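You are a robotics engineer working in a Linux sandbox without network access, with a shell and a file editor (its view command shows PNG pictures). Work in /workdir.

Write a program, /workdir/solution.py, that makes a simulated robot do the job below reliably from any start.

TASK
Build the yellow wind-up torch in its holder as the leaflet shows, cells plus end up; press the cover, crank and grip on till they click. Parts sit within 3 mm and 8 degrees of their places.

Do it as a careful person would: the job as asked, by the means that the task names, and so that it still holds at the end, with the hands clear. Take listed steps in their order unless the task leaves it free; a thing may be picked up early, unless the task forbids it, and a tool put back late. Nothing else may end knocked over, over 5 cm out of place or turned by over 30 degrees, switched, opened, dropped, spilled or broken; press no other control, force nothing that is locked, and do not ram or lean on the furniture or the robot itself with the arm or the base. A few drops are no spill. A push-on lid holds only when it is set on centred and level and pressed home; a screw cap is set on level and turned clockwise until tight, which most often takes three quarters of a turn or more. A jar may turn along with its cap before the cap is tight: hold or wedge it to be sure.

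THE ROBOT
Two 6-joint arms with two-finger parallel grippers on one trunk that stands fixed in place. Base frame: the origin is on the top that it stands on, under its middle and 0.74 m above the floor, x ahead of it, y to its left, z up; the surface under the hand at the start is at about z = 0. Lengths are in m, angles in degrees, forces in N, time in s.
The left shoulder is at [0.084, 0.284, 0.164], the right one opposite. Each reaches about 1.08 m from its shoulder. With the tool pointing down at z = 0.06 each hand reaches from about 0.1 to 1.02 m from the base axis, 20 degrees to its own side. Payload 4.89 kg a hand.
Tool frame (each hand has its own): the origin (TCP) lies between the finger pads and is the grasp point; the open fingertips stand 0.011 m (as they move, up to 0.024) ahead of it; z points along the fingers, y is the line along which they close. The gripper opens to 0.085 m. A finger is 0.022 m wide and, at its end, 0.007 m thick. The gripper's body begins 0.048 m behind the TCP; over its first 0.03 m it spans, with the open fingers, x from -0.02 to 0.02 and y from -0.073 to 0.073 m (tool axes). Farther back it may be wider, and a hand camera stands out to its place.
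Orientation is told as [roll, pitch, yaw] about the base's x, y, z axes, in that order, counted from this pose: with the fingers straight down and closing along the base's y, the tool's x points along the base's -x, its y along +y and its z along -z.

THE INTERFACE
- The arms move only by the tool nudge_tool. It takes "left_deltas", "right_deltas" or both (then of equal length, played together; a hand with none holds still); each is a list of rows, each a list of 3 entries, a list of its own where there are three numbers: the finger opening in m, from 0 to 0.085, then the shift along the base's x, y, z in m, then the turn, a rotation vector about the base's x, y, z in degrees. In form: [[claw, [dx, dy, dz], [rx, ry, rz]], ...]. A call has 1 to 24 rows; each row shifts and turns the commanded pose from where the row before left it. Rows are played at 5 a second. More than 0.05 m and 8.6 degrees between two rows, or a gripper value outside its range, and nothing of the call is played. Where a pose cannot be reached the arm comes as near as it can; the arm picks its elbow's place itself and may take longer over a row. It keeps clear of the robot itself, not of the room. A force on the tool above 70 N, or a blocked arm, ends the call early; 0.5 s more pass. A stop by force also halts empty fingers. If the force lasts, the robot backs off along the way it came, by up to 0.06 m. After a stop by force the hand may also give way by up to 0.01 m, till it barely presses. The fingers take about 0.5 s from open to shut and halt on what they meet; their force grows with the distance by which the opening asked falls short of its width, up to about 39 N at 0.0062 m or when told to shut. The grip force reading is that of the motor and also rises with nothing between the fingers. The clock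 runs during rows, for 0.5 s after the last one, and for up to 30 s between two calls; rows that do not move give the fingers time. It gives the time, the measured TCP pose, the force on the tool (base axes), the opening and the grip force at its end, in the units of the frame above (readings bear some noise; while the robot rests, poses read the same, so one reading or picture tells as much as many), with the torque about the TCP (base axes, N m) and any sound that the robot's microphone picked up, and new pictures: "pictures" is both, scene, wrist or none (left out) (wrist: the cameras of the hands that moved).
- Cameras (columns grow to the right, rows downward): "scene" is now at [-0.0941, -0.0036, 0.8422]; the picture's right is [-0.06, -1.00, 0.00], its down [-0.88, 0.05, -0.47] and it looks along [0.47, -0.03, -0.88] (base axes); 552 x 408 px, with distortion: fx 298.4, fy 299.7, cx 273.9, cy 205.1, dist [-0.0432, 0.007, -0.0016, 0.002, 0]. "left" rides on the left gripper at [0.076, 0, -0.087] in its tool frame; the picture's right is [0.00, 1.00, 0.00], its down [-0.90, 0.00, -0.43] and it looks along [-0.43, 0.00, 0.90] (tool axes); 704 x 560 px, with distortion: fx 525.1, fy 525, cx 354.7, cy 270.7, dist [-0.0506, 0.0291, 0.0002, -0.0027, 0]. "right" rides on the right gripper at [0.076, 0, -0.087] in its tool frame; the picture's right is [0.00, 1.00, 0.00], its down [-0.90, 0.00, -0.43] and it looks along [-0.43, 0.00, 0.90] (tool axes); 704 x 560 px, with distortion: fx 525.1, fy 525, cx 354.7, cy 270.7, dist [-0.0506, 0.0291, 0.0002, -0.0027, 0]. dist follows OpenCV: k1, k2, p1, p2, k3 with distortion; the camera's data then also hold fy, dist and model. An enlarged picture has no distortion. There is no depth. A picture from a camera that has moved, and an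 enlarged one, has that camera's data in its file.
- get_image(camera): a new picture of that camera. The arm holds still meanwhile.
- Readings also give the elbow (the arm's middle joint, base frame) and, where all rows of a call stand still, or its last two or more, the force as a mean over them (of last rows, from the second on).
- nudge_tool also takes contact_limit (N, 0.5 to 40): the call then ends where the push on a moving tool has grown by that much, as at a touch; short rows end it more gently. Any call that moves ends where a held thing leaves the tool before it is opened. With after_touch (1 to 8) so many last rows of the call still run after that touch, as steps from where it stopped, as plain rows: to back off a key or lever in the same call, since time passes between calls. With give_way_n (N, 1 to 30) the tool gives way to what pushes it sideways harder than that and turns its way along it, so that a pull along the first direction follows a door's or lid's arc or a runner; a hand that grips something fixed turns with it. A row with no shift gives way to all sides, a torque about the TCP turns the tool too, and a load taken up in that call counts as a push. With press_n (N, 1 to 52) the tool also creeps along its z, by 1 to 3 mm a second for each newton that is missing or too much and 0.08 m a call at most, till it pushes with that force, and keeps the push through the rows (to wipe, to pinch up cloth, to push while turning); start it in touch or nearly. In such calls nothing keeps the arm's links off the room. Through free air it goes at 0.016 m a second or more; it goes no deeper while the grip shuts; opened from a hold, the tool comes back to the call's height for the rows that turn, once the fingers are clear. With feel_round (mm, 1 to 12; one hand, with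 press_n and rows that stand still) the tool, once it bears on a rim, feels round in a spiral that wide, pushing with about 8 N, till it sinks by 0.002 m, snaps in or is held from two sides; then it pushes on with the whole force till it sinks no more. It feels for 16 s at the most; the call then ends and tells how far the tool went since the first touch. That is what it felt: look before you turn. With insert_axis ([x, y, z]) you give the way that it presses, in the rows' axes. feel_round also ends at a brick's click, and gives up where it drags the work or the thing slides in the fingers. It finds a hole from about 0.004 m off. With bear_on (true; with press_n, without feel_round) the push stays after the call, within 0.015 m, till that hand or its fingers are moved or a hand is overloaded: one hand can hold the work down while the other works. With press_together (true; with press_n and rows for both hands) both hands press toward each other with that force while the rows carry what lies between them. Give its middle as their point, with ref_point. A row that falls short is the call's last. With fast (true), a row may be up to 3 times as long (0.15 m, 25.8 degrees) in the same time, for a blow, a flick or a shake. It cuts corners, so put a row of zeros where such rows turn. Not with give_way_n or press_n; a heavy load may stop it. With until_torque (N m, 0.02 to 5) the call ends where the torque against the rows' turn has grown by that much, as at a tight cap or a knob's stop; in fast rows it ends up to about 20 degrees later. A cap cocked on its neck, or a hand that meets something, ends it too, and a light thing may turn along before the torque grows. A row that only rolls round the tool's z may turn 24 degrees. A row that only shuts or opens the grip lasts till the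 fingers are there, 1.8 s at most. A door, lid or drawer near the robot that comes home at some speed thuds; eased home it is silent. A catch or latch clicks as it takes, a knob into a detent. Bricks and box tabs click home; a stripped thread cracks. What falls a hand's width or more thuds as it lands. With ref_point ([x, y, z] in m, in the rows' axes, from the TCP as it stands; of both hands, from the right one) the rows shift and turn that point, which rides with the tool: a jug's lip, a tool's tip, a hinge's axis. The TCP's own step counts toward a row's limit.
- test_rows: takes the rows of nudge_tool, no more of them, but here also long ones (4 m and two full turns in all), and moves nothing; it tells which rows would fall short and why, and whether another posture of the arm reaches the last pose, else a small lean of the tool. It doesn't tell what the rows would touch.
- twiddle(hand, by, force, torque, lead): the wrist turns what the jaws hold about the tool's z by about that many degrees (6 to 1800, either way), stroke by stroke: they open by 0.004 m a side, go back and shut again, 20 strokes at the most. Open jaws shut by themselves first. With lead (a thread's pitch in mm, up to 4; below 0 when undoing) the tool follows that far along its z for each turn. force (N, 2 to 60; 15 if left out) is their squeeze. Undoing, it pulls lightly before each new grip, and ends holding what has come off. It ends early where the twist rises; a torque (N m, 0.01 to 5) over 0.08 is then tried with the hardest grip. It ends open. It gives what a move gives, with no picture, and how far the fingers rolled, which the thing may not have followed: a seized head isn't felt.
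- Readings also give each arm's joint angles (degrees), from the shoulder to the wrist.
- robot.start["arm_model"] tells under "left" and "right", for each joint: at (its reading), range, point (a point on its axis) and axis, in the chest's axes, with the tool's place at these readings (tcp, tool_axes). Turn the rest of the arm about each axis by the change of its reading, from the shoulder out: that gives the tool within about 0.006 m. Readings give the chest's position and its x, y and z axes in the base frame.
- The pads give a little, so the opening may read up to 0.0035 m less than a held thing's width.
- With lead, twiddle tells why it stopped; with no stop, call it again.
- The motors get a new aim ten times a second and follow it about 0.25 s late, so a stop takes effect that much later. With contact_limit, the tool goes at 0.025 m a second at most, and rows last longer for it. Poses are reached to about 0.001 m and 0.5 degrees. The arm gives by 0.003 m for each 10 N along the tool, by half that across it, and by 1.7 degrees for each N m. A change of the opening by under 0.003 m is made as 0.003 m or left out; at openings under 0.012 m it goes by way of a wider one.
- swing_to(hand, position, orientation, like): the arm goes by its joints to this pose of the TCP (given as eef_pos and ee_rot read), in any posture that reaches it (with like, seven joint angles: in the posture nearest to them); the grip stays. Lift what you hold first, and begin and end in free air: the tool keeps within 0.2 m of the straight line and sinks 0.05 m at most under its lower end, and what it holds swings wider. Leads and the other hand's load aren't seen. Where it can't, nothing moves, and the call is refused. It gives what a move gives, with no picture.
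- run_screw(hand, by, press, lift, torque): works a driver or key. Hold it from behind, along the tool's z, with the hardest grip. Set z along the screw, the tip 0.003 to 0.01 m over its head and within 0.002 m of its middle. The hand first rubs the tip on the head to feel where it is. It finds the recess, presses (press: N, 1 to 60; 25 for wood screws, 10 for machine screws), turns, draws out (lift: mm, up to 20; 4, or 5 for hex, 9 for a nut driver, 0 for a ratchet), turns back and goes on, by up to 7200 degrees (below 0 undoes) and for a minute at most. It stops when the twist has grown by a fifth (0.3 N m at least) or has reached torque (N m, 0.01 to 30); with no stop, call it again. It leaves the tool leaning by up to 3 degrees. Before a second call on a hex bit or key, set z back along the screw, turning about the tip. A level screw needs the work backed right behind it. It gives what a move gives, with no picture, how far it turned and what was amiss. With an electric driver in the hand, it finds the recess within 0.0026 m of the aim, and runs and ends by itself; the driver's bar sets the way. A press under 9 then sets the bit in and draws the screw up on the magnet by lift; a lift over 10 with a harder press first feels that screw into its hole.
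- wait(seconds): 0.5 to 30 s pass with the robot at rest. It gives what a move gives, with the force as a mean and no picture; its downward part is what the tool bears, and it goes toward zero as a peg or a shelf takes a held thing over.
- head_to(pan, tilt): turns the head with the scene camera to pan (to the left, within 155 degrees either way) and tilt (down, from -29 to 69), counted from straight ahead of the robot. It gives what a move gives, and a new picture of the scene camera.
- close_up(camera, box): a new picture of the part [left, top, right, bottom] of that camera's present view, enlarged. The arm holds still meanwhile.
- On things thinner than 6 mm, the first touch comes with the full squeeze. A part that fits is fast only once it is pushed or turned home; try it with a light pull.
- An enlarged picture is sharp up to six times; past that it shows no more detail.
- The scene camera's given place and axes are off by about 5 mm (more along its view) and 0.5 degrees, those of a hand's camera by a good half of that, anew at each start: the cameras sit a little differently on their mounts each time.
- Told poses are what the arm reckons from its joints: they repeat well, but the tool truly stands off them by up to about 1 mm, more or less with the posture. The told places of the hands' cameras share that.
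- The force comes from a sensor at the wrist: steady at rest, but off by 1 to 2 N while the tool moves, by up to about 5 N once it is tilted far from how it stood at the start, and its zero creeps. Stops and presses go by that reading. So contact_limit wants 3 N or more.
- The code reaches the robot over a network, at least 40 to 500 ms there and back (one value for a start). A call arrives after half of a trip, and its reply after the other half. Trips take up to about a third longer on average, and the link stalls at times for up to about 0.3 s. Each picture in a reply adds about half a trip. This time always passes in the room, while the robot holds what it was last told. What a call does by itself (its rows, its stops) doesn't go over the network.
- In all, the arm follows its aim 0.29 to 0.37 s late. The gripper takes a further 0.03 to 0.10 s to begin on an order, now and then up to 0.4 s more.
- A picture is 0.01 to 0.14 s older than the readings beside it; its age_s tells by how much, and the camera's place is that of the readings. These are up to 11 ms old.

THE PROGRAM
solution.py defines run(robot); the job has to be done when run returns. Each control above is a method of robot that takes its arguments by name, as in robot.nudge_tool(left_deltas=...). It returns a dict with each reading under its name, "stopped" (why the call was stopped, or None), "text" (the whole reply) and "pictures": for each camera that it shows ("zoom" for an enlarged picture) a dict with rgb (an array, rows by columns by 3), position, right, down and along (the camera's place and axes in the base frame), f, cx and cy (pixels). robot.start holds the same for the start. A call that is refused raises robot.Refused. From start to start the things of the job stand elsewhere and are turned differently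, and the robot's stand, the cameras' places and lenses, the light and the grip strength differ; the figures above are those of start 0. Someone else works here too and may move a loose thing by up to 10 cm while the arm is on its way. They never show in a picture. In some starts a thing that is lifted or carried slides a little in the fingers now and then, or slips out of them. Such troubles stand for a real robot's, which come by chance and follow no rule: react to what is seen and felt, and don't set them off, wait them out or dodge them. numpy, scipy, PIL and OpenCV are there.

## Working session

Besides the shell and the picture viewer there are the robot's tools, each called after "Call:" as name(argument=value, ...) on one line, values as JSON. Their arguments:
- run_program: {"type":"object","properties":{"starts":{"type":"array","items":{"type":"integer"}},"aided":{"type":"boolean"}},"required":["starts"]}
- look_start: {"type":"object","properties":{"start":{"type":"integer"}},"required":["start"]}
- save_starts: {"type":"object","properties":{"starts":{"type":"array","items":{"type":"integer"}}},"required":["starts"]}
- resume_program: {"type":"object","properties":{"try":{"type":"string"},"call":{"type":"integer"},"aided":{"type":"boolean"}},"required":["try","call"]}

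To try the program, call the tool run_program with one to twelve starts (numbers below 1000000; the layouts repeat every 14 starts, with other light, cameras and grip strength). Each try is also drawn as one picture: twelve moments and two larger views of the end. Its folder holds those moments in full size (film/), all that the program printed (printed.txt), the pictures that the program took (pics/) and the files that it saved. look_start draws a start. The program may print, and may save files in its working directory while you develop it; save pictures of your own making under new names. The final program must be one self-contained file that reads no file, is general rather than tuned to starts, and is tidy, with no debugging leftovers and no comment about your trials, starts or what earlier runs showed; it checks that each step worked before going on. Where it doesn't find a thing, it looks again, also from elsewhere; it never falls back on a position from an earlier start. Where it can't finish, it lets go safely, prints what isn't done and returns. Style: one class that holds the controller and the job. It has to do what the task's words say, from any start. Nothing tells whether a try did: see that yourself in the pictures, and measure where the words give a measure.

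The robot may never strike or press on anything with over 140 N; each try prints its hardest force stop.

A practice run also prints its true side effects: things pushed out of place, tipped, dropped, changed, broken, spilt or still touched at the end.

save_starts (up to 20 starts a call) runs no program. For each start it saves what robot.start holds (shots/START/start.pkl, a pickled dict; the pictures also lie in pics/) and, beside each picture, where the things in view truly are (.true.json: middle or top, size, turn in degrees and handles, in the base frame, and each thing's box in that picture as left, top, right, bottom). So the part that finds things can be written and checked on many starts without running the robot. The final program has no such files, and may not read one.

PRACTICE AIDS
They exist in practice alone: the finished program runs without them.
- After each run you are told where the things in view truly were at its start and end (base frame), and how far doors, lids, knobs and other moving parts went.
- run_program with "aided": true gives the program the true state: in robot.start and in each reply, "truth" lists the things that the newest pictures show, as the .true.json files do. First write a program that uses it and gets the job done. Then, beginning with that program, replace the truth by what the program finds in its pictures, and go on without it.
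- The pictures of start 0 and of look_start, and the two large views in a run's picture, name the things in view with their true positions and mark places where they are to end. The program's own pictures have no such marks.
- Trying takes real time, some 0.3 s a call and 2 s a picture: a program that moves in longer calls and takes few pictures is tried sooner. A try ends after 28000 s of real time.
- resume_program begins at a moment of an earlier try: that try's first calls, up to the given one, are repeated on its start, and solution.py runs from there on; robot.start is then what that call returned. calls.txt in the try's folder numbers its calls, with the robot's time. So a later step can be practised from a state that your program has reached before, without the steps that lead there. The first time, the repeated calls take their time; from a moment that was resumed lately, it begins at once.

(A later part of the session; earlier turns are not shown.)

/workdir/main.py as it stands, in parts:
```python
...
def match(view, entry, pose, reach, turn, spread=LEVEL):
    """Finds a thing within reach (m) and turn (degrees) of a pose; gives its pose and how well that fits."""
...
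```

```bash
cd /workdir && cat src/60_motion.py; cat tmp/sub.py; cat dv.py
```

```text
class TorchBuilder:
    """Finds the parts, plans the arms' motions and carries out the leaflet's steps."""

    def __init__(self, robot):
        self.robot = robot
        self.reading = robot.start
        self.opening = {hand: FULL_OPENING for hand in HANDS}
        self.hand = None
        self.leaflet = None
        self.scene_error = self.first_edges = None
        self.random = np.random.default_rng(0)
        self.lenses = robot.start["pictures"]
        self.mounts = {hand: inverse(self.pose(hand)) @ camera_of(self.lenses[hand]) for hand in HANDS}
        self.calibrated = set()
        self.poses, self.last_seen = {}, {}
        self.built = []
        self.held = self.held_width = self.in_hand = self.sight_bias = None
        self.snaps = 0
        self.shunned = []

    # Readings

    def pose(self, hand=None):
        hand = hand or self.hand
        roll, pitch, yaw = self.reading[hand + "_ee_rot"]
        return frame(self.reading[hand + "_eef_pos"], yaw, pitch, roll)

    def joints(self, hand):
        return np.delete(self.reading[hand + "_joint angles"], 2)

    def state(self):
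        return state_from_joints(self.hand, self.joints(self.hand))

    def flipped(self):
        return self.joints(self.hand)[4] < 0

    def force(self):
        return np.array(self.reading[self.hand + "_contact_force"])

    def width(self):
        return self.reading[self.hand + "_gripper_width"]

    # Planning

    def leaflet_slab(self):
        sheet = self.poses["holder"] @ self.leaflet @ LEAFLET_LEAN
        return slab(sheet @ frame((0.1, 0, 0.152)), (0.2, 0.43, 0.304), 0, 0.008)

    def obstacles(self, hand, other_joints=PARKED):
        other = HANDS[hand == "left"]
        foot = ARM_BASE * MIRROR[other]
        result = [*MAST, *bay_round(self.poses["holder"]), self.leaflet_slab(),
                  rod(foot * (1, 1, 0), foot * (1, 1, 1.45), 0.062, 0.006)]
        for start, end, radius in arm_links(other, other_joints)[0]:
            extra = 0.7 * radius * unit(end[0] - start[0])
            result.append(rod(start[0] - extra, end[0] + extra, radius, 0.008))
        tool = arm_links(other, other_joints)[1][0]
        result.append(slab(tool @ frame((-0.035, 0, 0.06)), (0.16, 0.15, 0.17), 0.03, 0.01))
        return result

    def clearance(self, hand, states, obstacles, low, spheres, reaching=False):
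        """For each state the least gap between arm and obstacles. The low ones count for wrist and hand only,
        and not for fingers that are reaching in between them."""
        if len(states) > 600:
            return np.concatenate([self.clearance(hand, share, obstacles, low, spheres, reaching) for share in np.array_split(states, 2)])
        joints = joints_from_states(hand, states)
        gaps = np.full(len(joints), -1.0)
        valid = ~np.isnan(joints[:, 0])
        if valid.any():
            capsules, poses = arm_links(hand, joints[valid])
            arm, arm_radii = capsule_spheres(capsules)
            tool = np.einsum("nij,mj->nmi", poses[:, :3, :3], spheres[:, :3]) + poses[:, None, :3, 3]
            centres, radii = np.hstack([arm, tool]), np.hstack([arm_radii, spheres[:, 3]])
            foot = ARM_BASE * MIRROR[hand]
            pedestals = [rod(foot * (1, 1, 0), foot * (1, 1, 1.45), 0.062, 0.006), *FEET]
            counted = np.hstack([np.arange(len(arm_radii)) >= 28, (spheres[:, 2] > 0.05) | (not reaching)])
            outer = (slab_distances(obstacles, centres).min(axis=2) - radii).min(axis=1)
            near = (slab_distances(pedestals, centres[:, 35:]).min(axis=2) - radii[35:]).min(axis=1)
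            lower = (slab_distances(low, centres[:, counted]).min(axis=2) - radii[counted]).min(axis=1)
            own = np.linalg.norm(centres[:, 35:, None] - arm[:, None, :14], axis=3)
            own = (own - radii[35:, None] - arm_radii[:14]).min(axis=(1, 2)) - 0.008
            slack = np.hstack([np.repeat([0, 0.002, 0.007], [28, 14, 7]), spheres[:, 4]]) + 0.004
            gaps[valid] = np.min([outer, near, lower, own, zone_gaps(hand, centres, radii - slack)], axis=0)
        return gaps

    @staticmethod
    def steps_between(start, end):
        change = np.abs(end - start)
        count = max(np.linalg.norm(change[:3]) / 0.012, change[3:5].max() / 2.5, change[5] / 7, 1)
        return np.linspace(start, end, int(np.ceil(count)) + 1)[1:]

    def route(self, goal, is_free, samples):
        """Corner states of a free path from the present state, found by two trees growing together."""
        start = self.state()

        def reach(source, target):
            steps = self.steps_between(source, target)
            done = 0
            for first in range(0, len(steps), 12):
                free = is_free(steps[first:first + 12])
                done += int(np.argmin(np.append(free, False)))
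                if not free.all():
                    break
            return done == len(steps), steps[done - 1] if done else None

        if reach(start, goal)[0]:
            return [goal]
        trees = [[[start]], [[goal]]]
        for turn, target in enumerate(samples):
            joined = []
            for tree in trees[::1 if turn % 2 else -1]:
                branch = min(tree, key=lambda path: np.linalg.norm((path[-1] - target) * STATE_WEIGHTS))
                arrived, last = reach(branch[-1], target)
                if last is None:
                    break
                tree.append(branch + [last])
                target = last
                joined.append(arrived)
            if len(joined) == 2 and joined[1]:
                path = trees[0][-1] + trees[1][-1][-2::-1]
                corners, index = [], 0
                while index < len(path) - 1:
                    index = next(k for k in range(len(path) - 1, index, -1)
                                 if k == index + 1 or reach(path[index], path[k])[0])
                    corners.append(path[index])
                return corners
        return []

    def path_to(self, goal, opening, onward=()):
        """The hand's poses along a free path to a state, such that the arm can also go on to some further
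        poses; None if there is none."""
        hand, ends = self.hand, np.array([self.state(), goal])
        obstacles, low = self.obstacles(hand), self.low_obstacles()
        spheres = np.vstack([hand_spheres(opening), self.load_spheres()])
        gaps = self.clearance(hand, ends, obstacles, low, spheres)
        if gaps[1] < -0.004:
            return None
        level = (180, -90) if self.flipped() else (0, 90)
        for margin, widening in ((0.002, 0.15), (0.008, 0.15), (0.014, 0.1), (0, 0)):
            def is_free(states):
                away = np.linalg.norm((states[:, None] - ends) * STATE_WEIGHTS, axis=2)
                least = np.minimum((gaps - 0.002 + widening * away).min(axis=1), margin)
                return self.clearance(hand, states, obstacles, low, spheres) >= least

            samples = self.random.uniform([-0.04, -0.34, 0.085, 0, 0, -170], [0.34, 0.34, 0.14, 0, 0, 170], (250, 6))
            samples[:, 3:5] = np.array([level, level, *ends[:, 3:5]])[self.random.integers(4, size=len(samples))]
            states = [ends[0]]
            for corner in self.route(goal, is_free, samples):
                steps = self.steps_between(states[-1], corner)
                stride = 1 if abs(corner[5] - states[-1][5]) > 4 * len(steps) else 2
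                states += [*steps[::-stride][::-1], corner]
            if len(states) > 1:
                path = arm_links(hand, joints_from_states(hand, states[1:]))[1]
                if self.playable([*path[::-(len(path) // 20 + 1)][::-1], *onward], opening):
                    return path
        return None

    def playable(self, poses, opening):
        """Asks the robot whether the working arm can follow some poses."""
        rows = [[float(opening), *(part.tolist() for part in difference(*pair))]
                for pair in zip([self.pose(), *poses], poses)]
        try:
            text = self.robot.test_rows(**{self.hand + "_deltas": rows})["text"]
        except self.robot.Refused:
            return False
        self.say("  test_rows", len(rows), text[:150]) if "fall short" in text else 0
        return "fall short" not in text

    # Moving

    def nudge(self, rows, **options):
        """Plays rows of (shift, turn) with the present opening; ends at the first stop."""
        rows = [[float(self.opening[self.hand]), [float(v) for v in shift], [float(v) for v in turn]]
                for shift, turn in rows]
        for first in range(0, len(rows), 24):
            self.reading = self.robot.nudge_tool(**{self.hand + "_deltas": rows[first:first + 24]}, **options)
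            self.snaps += "snap" in str(self.reading.get("heard"))
            self.say("heard", self.reading.get("heard"), "stopped", self.reading["stopped"]) if self.reading.get("heard") or self.reading["stopped"] else 0
            if self.reading["stopped"]:
                break
        return self.reading["stopped"]

    @staticmethod
    def rows_along(poses, step=0.04):
        rows = []
        for pose, following in zip(poses, poses[1:]):
            shift, turn = difference(pose, following)
            count = int(np.ceil(max(np.linalg.norm(shift) / step, np.linalg.norm(turn) / 8, 1e-6)))
            rows += [(shift / count, turn / count)] * count
        return rows

    def move(self, goal, step=0.04, **options):
        return self.nudge(self.rows_along([self.pose(), goal], step), **options)

    def rest(self, seconds=0.5):
        self.reading = self.robot.wait(seconds=seconds)

    def swing(self, hand, joints):
        pose = arm_links(hand, joints)[1][0]
        self.reading = self.robot.swing_to(
            hand=hand, position=pose[:3, 3].tolist(), like=np.insert(joints, 2, 0).tolist(),
            orientation=Rotation.from_matrix(pose[:3, :3]).as_euler("xyz", degrees=True).tolist())
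        if self.reading["stopped"]:
            raise RuntimeError(f"the {hand} arm was stopped: {self.reading['stopped']}")

    def swing_through(self, hand, waypoints):
        for joints in waypoints:
            start = self.joints(hand)
            change = np.abs(joints - start)
            count = int(np.ceil(max(change[4] / 61, change[:4].max() / 75, 1e-6)))
            for step in np.linspace(start, joints, count + 1)[1:]:
                self.swing(hand, step)

    def park_both(self):
        for hand in HANDS:
            self.swing_through(hand, [np.array([20, 0, 40, 40, 90, 0.0]), PARKED])

    def park(self):
        if self.hand:
            self.leave_table()
            self.swing_through(self.hand, [PARKED])
            self.hand = None

    def leave_table(self):
        way = WAY_OUT[self.flipped()]
        if not self.travel_to_state(state_from_joints(self.hand, way[-1])):
            raise RuntimeError(f"the {self.hand} arm found no way back from the table")
        self.swing_through(self.hand, way[-2::-1])

    def use_arm(self, hand, flipped):
        """Brings an arm over the table in the given posture, after parking the other one."""
        if hand == self.hand and flipped == self.flipped():
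            return
        if hand == self.hand:
            self.leave_table()
        else:
            self.park()
            self.hand = hand
            self.swing_through(hand, WAY_OUT[flipped][:1])
        self.swing_through(hand, WAY_OUT[flipped][1:])

    def state_at(self, pose):
        return state_from_pose(self.hand, pose, self.flipped())

    def travel(self, goal, onward=()):
        return self.travel_to_state(self.state_at(goal), onward)

    def travel_to_state(self, goal, onward=()):
        """Takes the working hand to a state along a free path; tells whether it got there."""
        path = self.path_to(goal, self.opening[self.hand], onward)
        if path is None or self.nudge(self.rows_along([self.pose(), *path], 0.02 if self.held else 0.04)):
            self.say("travel failed", "no path" if path is None else "stopped", goal * 1000)
            return False
        if 0.004 < np.linalg.norm(difference(self.pose(), path[-1])[0]) < 0.015:
            self.say("travel made up", difference(self.pose(), path[-1])[0] * 1000)
            self.rest()
            self.move(path[-1], contact_limit=6)
        shift, turn = difference(self.pose(), path[-1])
        self.say("travel fell short", shift * 1000, turn) if np.linalg.norm(shift) >= 0.004 or np.linalg.norm(turn) >= 2 else 0
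        return np.linalg.norm(shift) < 0.004 and np.linalg.norm(turn) < 2

    def glide(self, goal, step=0.04, via=(), **options):
        """Moves straight to a pose and trims what is left over; tells whether it got there."""
        if self.nudge(self.rows_along([self.pose(), *via, goal], step) + [STILL], **options):
            return False
        for _ in range(2):
            shift, turn = difference(self.pose(), goal)
            if np.linalg.norm(shift) > 4 * MM or np.linalg.norm(turn) > 3:
                return False
            shift, turn = on_grid(shift, SHIFT_GRID), on_grid(turn, TURN_GRID)
            if not shift.any() and not turn.any():
                break
            if self.nudge([(shift, turn), STILL], **options):
                return False
        return True

    def aim(self, goal, point):
        """Leans the hand by a hair, so that a point of it comes to lie plumb with where a pose would have it."""
        (x, y, _), lever = apply(goal, point) - apply(self.pose(), point), -(self.pose()[:3, :3] @ point)[2]
        turn = np.clip(on_grid(np.degrees([y / lever, -x / lever, 0]), TURN_GRID), -1, 1)
        if turn.any():
            self.nudge([(np.zeros(3), turn), STILL])

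    def lower(self, depth, limit, step=MM):
        """Goes straight down by up to depth, till the push has grown by limit; tells whether it met something."""
        return bool(self.nudge([(-step * UP, np.zeros(3))] * max(1, round(depth / step)) + [STILL], contact_limit=limit))

    def rise(self, height, step=0.02):
        return self.move(moved(self.pose(), height * UP), step)

    def set_fingers(self, opening):
        self.opening[self.hand] = min(opening, FULL_OPENING)
        self.nudge([STILL] * 3)

import glob
def sub(a,b):
    hits=[f for f in glob.glob('/workdir/src/*.py') if a in open(f).read()]
    assert len(hits)==1,(a[:70],hits)
    s=open(hits[0]).read(); assert s.count(a)==1,(a[:70],s.count(a)); open(hits[0],'w').write(s.replace(a,b))
import sys; sys.path.insert(0,'/workdir')
import os,pickle,time,glob,json,zlib
from fitdev import *
NAMES={'blue gear':'blue gear','bottom case':'case','crank arm':'crank','crank grip':'grip','dynamo':'dynamo','flat lens':'lens','push button':'button','red gear':'red gear','short cell':'cell','switch board':'board','top cover':'cover','triple reflector':'reflector','white gear':'white gear'}
def truth_poses(tr):
    P={}; n=0
    for t in tr:
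        k=NAMES.get(t['name'])
        if not k: continue
        if k=='cell': n+=1; k=f'cell {n}'
        T=frame((*t['centre'][:2],t['foot_top_z'][0]),t['yaw'])
        P[k]=T@frame((-.014,0,0)) if k=='crank' else T
    if 'board' in P and 'lens' in P:
        d=P['lens'][:3,3]-P['board'][:3,3]; c=(P['lens'][:3,3]+P['board'][:3,3])/2
        P['rest']=frame((c[0],c[1],0),np.degrees(np.arctan2(d[1],d[0])))
    return P
def layout(k):
    d='runs/004_start0' if k==0 else 'runs/006_start13' if k==13 else f'runs/005_start{k}'
    P=truth_poses(json.load(open('/workdir/'+d+'/truth.json')))
    if 'cell 3' not in P: P['cell 3']=frame((.06,.065,0))
    P['holder']=frame((.135,.011,0),90) if k in(4,7) else frame((.165,-.01,0),-90)
    return P
def leaf(k):
    H=layout(k)['holder']
    if k in (4,7): return inverse(H)@frame((-.085,.03,0),180 if k==4 else 175.7)
    t=[t for t in json.load(open(f'/workdir/shots/{k}/pics/000_scene.true.json'))['things'] if t['name']=='leaflet'][0]
    return inverse(H)@frame((*t['centre'][:2],0),t['yaw']+90)@frame((-.0965,0,0))
def mmm(T): return '[%.1f %.1f %.1f y%.1f t%.1f]'%(*(T[:3,3]*1000),yaw_of(T),tilt_of(T))
class X(TorchBuilder):
    n=0
    def __init__(s,robot,K=None):
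        if len(robot.start['pictures'])<3:
            st=robot.start; robot.start=pickle.load(open(f'/workdir/shots/{K}/start.pkl','rb')); super().__init__(robot); robot.start=s.reading=st
        else: super().__init__(robot)
    def note(s,view,name,pose,score,shape=None):
        import inspect; tag=inspect.stack()[1].function
        s.n+=1; os.makedirs('v',exist_ok=True); f=f'v/{s.n:03d}_{tag}_{name.replace(" ","")}'
        Image.fromarray(draw(view,[(shape or KINDS[name].shape,pose)],size=480,count=900)).save(f+'.jpg',quality=88)
        pickle.dump(dict(png=cv2.imencode('.png',view.rgb)[1],camera=view.camera,focal=view.focal,centre=view.centre,hidden=[np.float32(h) for h in view.hidden],name=name,pose=pose,tool=s.pose() if s.hand else None,score=score),open(f+'.pkl','wb'))
        s.say(f'  {s.n} {tag} {name} score {score:.2f}',pose)
    def keep_views(s,tag,name,views,spot):
        s.n+=1; os.makedirs('v',exist_ok=True); f=f'v/{s.n:03d}_{tag}_{name.replace(" ","")}'
        pickle.dump(dict(views=[dict(png=cv2.imencode('.png',v.rgb)[1],camera=v.camera,focal=v.focal,centre=v.centre,hidden=[np.float32(h) for h in v.hidden]) for v in views],name=name,spot=spot,poses=dict(s.poses),built=list(s.built),truth=getattr(s,'last_truth',None)),open(f+'.set','wb'))
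        s.say(f'  {s.n} {tag} views {len(views)} {name}',spot*1000)
    def stock(s,view,loose):
        s.n+=1; os.makedirs('v',exist_ok=True); f=f'v/{s.n:03d}_stock'
        pickle.dump(dict(png=cv2.imencode('.png',view.rgb)[1],camera=view.camera,focal=view.focal,centre=view.centre,poses=dict(s.poses),built=list(s.built)),open(f+'.pkl','wb'))
        im=view.rgb.copy()
        for n in loose:
            if n in s.poses: cv2.putText(im,n,tuple(int(x) for x in project(view,s.poses[n][:3,3])+(14,-14)),0,.5,(255,0,255),1)
        Image.fromarray(im).save(f+'.jpg',quality=88)
        s.say(f'  {s.n} stock MISSING',[n for n in loose if n not in s.poses],*[x for n in loose if n in s.poses for x in (n,s.poses[n])])
    def say(s,*a):
        t=' '.join(mmm(x) if isinstance(x,np.ndarray) and x.shape==(4,4) else str(np.round(x,2)) if isinstance(x,(np.ndarray,float)) else str(x) for x in a)
        open('log.txt','a').write(f'{s.reading["clock"]:.0f} {t}\n')
    def keep(s,tag):
        d={k:v for k,v in s.__dict__.items() if k not in('robot','reading','lenses')}; d['clock']=s.reading['clock']
        if d.get('first_edges') is not None: d['first_edges']=(np.packbits(d['first_edges']),d['first_edges'].shape); d['first_edges']=(zlib.compress(d['first_edges'][0].tobytes()),d['first_edges'][1])
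        pickle.dump(d,open(f'state_{tag.replace(" ","")}.pkl','wb'))
    def load(s,f):
        s.__dict__.update(pickle.load(open(f,'rb')))
        if isinstance(s.first_edges,tuple): b,sh=s.first_edges; s.first_edges=np.unpackbits(np.frombuffer(zlib.decompress(b),np.uint8))[:np.prod(sh)].reshape(sh)>0
        elif s.first_edges is None: s.first_edges=False
def which_layout(robot):
    P=truth_poses(robot.start['truth']) ; best=[]
    for k in range(14):
        L=layout(k); best.append(np.mean([np.linalg.norm(P[n][:2,3]-L[n][:2,3]) for n in P if n in L and not n.startswith('cell')] or [9]))
    return int(np.argmin(best))
class Timed:
    def __init__(s,r): s.__dict__.update(r=r,T={})
    def __setattr__(s,k,v): setattr(s.r,k,v)
    def __getattr__(s,k):
        a=getattr(s.r,k)
        if k in('start','Refused'): return a
        def f(*p,**q):
            t=time.time()
            try: return a(*p,**q)
            finally: e=s.T.setdefault(k,[0,0]); e[0]+=1; e[1]+=time.time()-t
        return f
def dev_run(robot,job=None,K=None,cls=None):
    import traceback
    r=Timed(robot); b=(cls or X)(r,K); t=time.time()
    try: (job or X.run)(b)
    except Exception as e:
        b.keep('fail'); b.say(traceback.format_exc()); print('FAILED',repr(e),b.built[-1:])
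    b.say('real time %.0f cpu %.0f'%(time.time()-t,time.process_time()),{k:(v[0],round(v[1])) for k,v in r.T.items()})

class Dropper(X):
    """lets parts fall on purpose, to practise finding them again"""
    which=None; dropped=(); seed=0
    def place(s,name,plan):
        if plan.seating and name not in s.dropped and (s.which is None or name in s.which):
            s.dropped=(*s.dropped,name); rng=np.random.default_rng([s.seed,STEPS.index(name)])
            path=s.path_to(s.state_at(moved(plan.release,s.headroom(name,plan.goal)*UP)),s.opening[s.hand],[plan.release])
            if path is not None:
                rows=s.rows_along([s.pose(),*path],0.02); k=int(len(rows)*rng.uniform(.35,.95))
                s.keep('drop'+name)
                if k>10: s.nudge(rows[:k-10]); rows=rows[k-10:]; k=10
                w=min(.085,s.held_width+.012)
                rows=[[0. if i<k-1 else w,[float(v) for v in a],[float(v) for v in b]] for i,(a,b) in enumerate(rows[:k+2])]
                s.reading=s.robot.nudge_tool(**{s.hand+'_deltas':rows}); s.rest(1); s.say('DROPPED',name,s.pose_of(name)); s.forget(name); s.held=None; s.opening[s.hand]=w
                s.keep('lost'+name)
                return None
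        return super().place(name,plan)

class Collector(Dropper):
    def collect(s,name):
        for _ in range(3):
            if name not in s.poses: return
            plan=s.choose(name); s.take_up(*plan.arm)
            if plan.goal is None or not s.take(name,plan): return
            plan.seating=True; s.which=None; s.place(name,plan); break
        if s.held: s.put_down(); return
        E=KINDS[name]; spot=apply(s.last_seen[name],middle_of(E))*(1,1,0); s.last_truth=None
        seen=[]
        orig=s.look
        def look(*a):
            v=orig(*a); seen.extend(s.robot.get_image(camera=s.hand).get('truth') or []); return v
        s.look=look
        views=s.views_of(spot+lattice((-.2,.2),(-.2,.2),(0,)).reshape(-1,3),name); del s.look
        c=[t for t in seen if NAMES.get(t['name'])==(name[:4] if name[:4]=='cell' else name)]
        c=[t for t in c if all(np.linalg.norm(apply(p,middle_of(KINDS[o]))-t['centre'])>.006 for o,p in s.poses.items() if o[:4]==name[:4]) and all(np.linalg.norm(np.array(t['centre'])-g)>.006 for g in s.gone)]
        s.last_truth=dict(me=c[-1] if c else None,gone=list(s.gone)); s.keep_views('wide',name,views,spot); s.say('truth',c[-1:] )
        if c:
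            s.gone.append(np.array(c[-1]['centre'])); place=np.array(c[-1]['centre'])+s.random.normal(0,.002,3)
            s.keep_views('close',name,s.views_of(place+.7*size_of(E)*np.vstack([np.eye(3),-np.eye(3)]),name),place); s.keep('seen'+name)
```

```bash
cd /workdir && python - <<'E'
import glob,re
R=[]
for d in sorted(glob.glob('runs/03[2-5]_*')):
    try: L=open(d+'/log.txt').read().splitlines()
    except: continue
    t0={};last=None;seq=[]
    for l in L:
        m=re.match(r'(\d+) == (.+?) \(',l)
        if m and m[2] not in t0: t0[m[2]]=int(m[1]); seq.append(m[2])
    for a,b in zip(seq,seq[1:]): R.append((t0[b]-t0[a],d[5:],a))
R.sort(reverse=True); print(R[:14])
E
grep -n "UPRIGHT =\|STIFFNESS =\|^[A-Z_, ]* = " src/20_arm.py src/50_grasps.py src/35_parts.py | cut -c1-150
```

```text
[(805, '035_start98', 'cell 1'), (600, '033_start89', 'cover'), (559, '035_start109', 'white gear'), (495, '033_start91', 'cell 1'), (427, '033_start87', 'reflector'), (409, '033_start95', 'cover'), (390, '035_start102', 'case'), (375, '033_start90', 'board'), (374, '035_start98', 'lens'), (353, '033_start88', 'red gear'), (347, '035_start109', 'board'), (336, '035_start105', 'case'), (336, '033_start95', 'cell 3'), (330, '033_start90', 'reflector')]
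src/20_arm.py:4:MIRROR = {"left": np.array([1.0, -1.0, 1.0]), "right": np.ones(3)}
src/20_arm.py:5:ARM_BASE = np.array([0.06, -0.42, 0.164])
src/20_arm.py:6:UPPER_ARM, FOREARM, WRIST_OFFSET, WRIST_LINK, HAND_LENGTH = 0.425, 0.392, 0.134, 0.1, 0.242
src/20_arm.py:7:JOINT_LIMITS = np.array([[-165, -90, 6, -64.5, -165, -172], [165, 108, 161, 270, 165, 172]])
src/20_arm.py:8:PARKED = np.array([85.0, 0.0, 12.0, 12.0, 90.0, 0.0])
src/20_arm.py:9:FULL_OPENING = 0.085
src/20_arm.py:10:STIFFNESS = 3000.0
src/20_arm.py:11:SHIFT_GRID, TURN_GRID = MM, 0.5
src/20_arm.py:12:STATE_WEIGHTS = np.array([1, 1, 1, 0.005, 0.005, 0.0012])
src/20_arm.py:13:STILL = (np.zeros(3), np.zeros(3))
src/20_arm.py:16:WAY_OUT = {False: np.array([[42, 0, 58, 35, 90, 0], [52, 0, 128, 128, 90, 0]], float),
src/20_arm.py:162:TABLE = slab(frame((0.15, 0, -0.05)), (2, 2, 0.1))
src/20_arm.py:163:FEET = [rod(ARM_BASE * mirror * (1, 1, 0), ARM_BASE * mirror * (1, 1, 0.25), 0.076, 0.004) for mirror in MIRROR.values()]
src/20_arm.py:164:MAST = [rod((0, 0, 0), (0, 0, 0.058), 0.05, 0.006), rod((0, 0, 0), (0, 0, 0.09), 0.04, 0.006),
src/20_arm.py:179:ZONES = {hand: body_zones(hand) for hand in HANDS}
src/50_grasps.py:4:PITCHES = np.arange(-90, 91, 3)
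src/50_grasps.py:5:UPS = circle(1, 360)[:, ::-1] * (-1, 1)
src/50_grasps.py:6:BODY = np.vstack([hand_spheres(0.04)[:3, :4], (0, 0, 0.1, 0.042), (0, 0, 0.26, 0.046)])
src/50_grasps.py:7:BODY_DEPTHS = (BODY[:, 3:] + 0.005 - BODY[:, :3:2] @ UPS[PITCHES].T).max(axis=0)
src/35_parts.py:5:PINS = {"white gear": (-42.0, 6.4, 14), "blue gear": (-24.4, -5.3, 18), "red gear": (-3.4, 4.1, 22)}
src/35_parts.py:6:CELL_ROWS = (16.4, -16.4, 0)
src/35_parts.py:9:GREY, PALE = ((-0.1, 0.05, -0.03), (0.45, 0.07, 0.07)), ((0.3, 0.07, -0.05), (0.3, 0.08, 0.08))
src/35_parts.py:10:WHITE, BLACK = ((0.42, 0.08, -0.05), (0.2, 0.07, 0.07)), ((-0.75, 0.05, -0.03), (0.3, 0.12, 0.12))
src/35_parts.py:11:RED, YELLOW = ((-0.3, 0.78, -0.1), (0.45, 0.25, 0.15)), ((0, 0.26, -1), (0.45, 0.15, 0.3))
src/35_parts.py:12:BLUE, TEAL = ((-0.1, -0.26, 0.4), (0.4, 0.12, 0.15)), ((-0.17, -0.22, 0.06), (0.3, 0.08, 0.08))
src/35_parts.py:13:METAL, GREEN = ((0.42, 0.09, -0.06), (0.3, 0.07, 0.07)), ((-0.5, -0.2, -0.18), (0.35, 0.15, 0.12))
src/35_parts.py:14:BRASS = ((-0.1, 0.25, -0.7), (0.5, 0.15, 0.3))
src/35_parts.py:121:CELLS = [f"cell {number}" for number in (1, 2, 3)]
src/35_parts.py:122:KINDS = {
src/35_parts.py:150:SLOTS = [frame((0.02, 0, 0.004)), frame((-0.02, 0, 0.004))]
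src/35_parts.py:151:LOOKING_ORDER = ["cover", "case", "rest", "board", "lens", "red gear", "blue gear", "white gear", "crank", "reflector",
src/35_parts.py:153:STEPS = [name for name, entry in KINDS.items() if entry.host]
src/35_parts.py:154:TAKING_PLAY, TIGHT_PLAY, LEAVING_PLAY = 0.012, 0.005, 0.004
src/35_parts.py:155:TILTS = ((10, -10, 20, -20), (30, -30, 42, -42))
src/35_parts.py:156:FLOORS = (0, 0.008, 0.011)
src/35_parts.py:157:TABLE_AREA = np.array([(-0.12, -0.48), (0.46, 0.48)])
src/35_parts.py:161:ROBOT_SHAPE = joined(lathe([(50, 0), (50, 55), (0, 55)]), prism(rectangle(174, 53), 86, 106, (-18, 0)),
src/35_parts.py:164:HOLDER_MARKS = joined(prism(rectangle(33, 9), 8, 8.1, (0, -39)), *(prism(circle(3.5), 8, 10, at) for at in rectangle(181, 77)))
src/35_parts.py:165:OFF_THE_TABLE = prism(rectangle(1400, 400), -1, 0, (0, -420))
src/35_parts.py:166:LEAFLET_LEAN = frame(pitch=30)
src/35_parts.py:167:LEAFLET = placed(prism(rectangle(2, 424), 0, 303, (1, 0)), LEAFLET_LEAN)
src/35_parts.py:168:LEAFLET_FOOT = placed(prism(rectangle(2, 424), 0, 110, (1, 0)), LEAFLET_LEAN)
```

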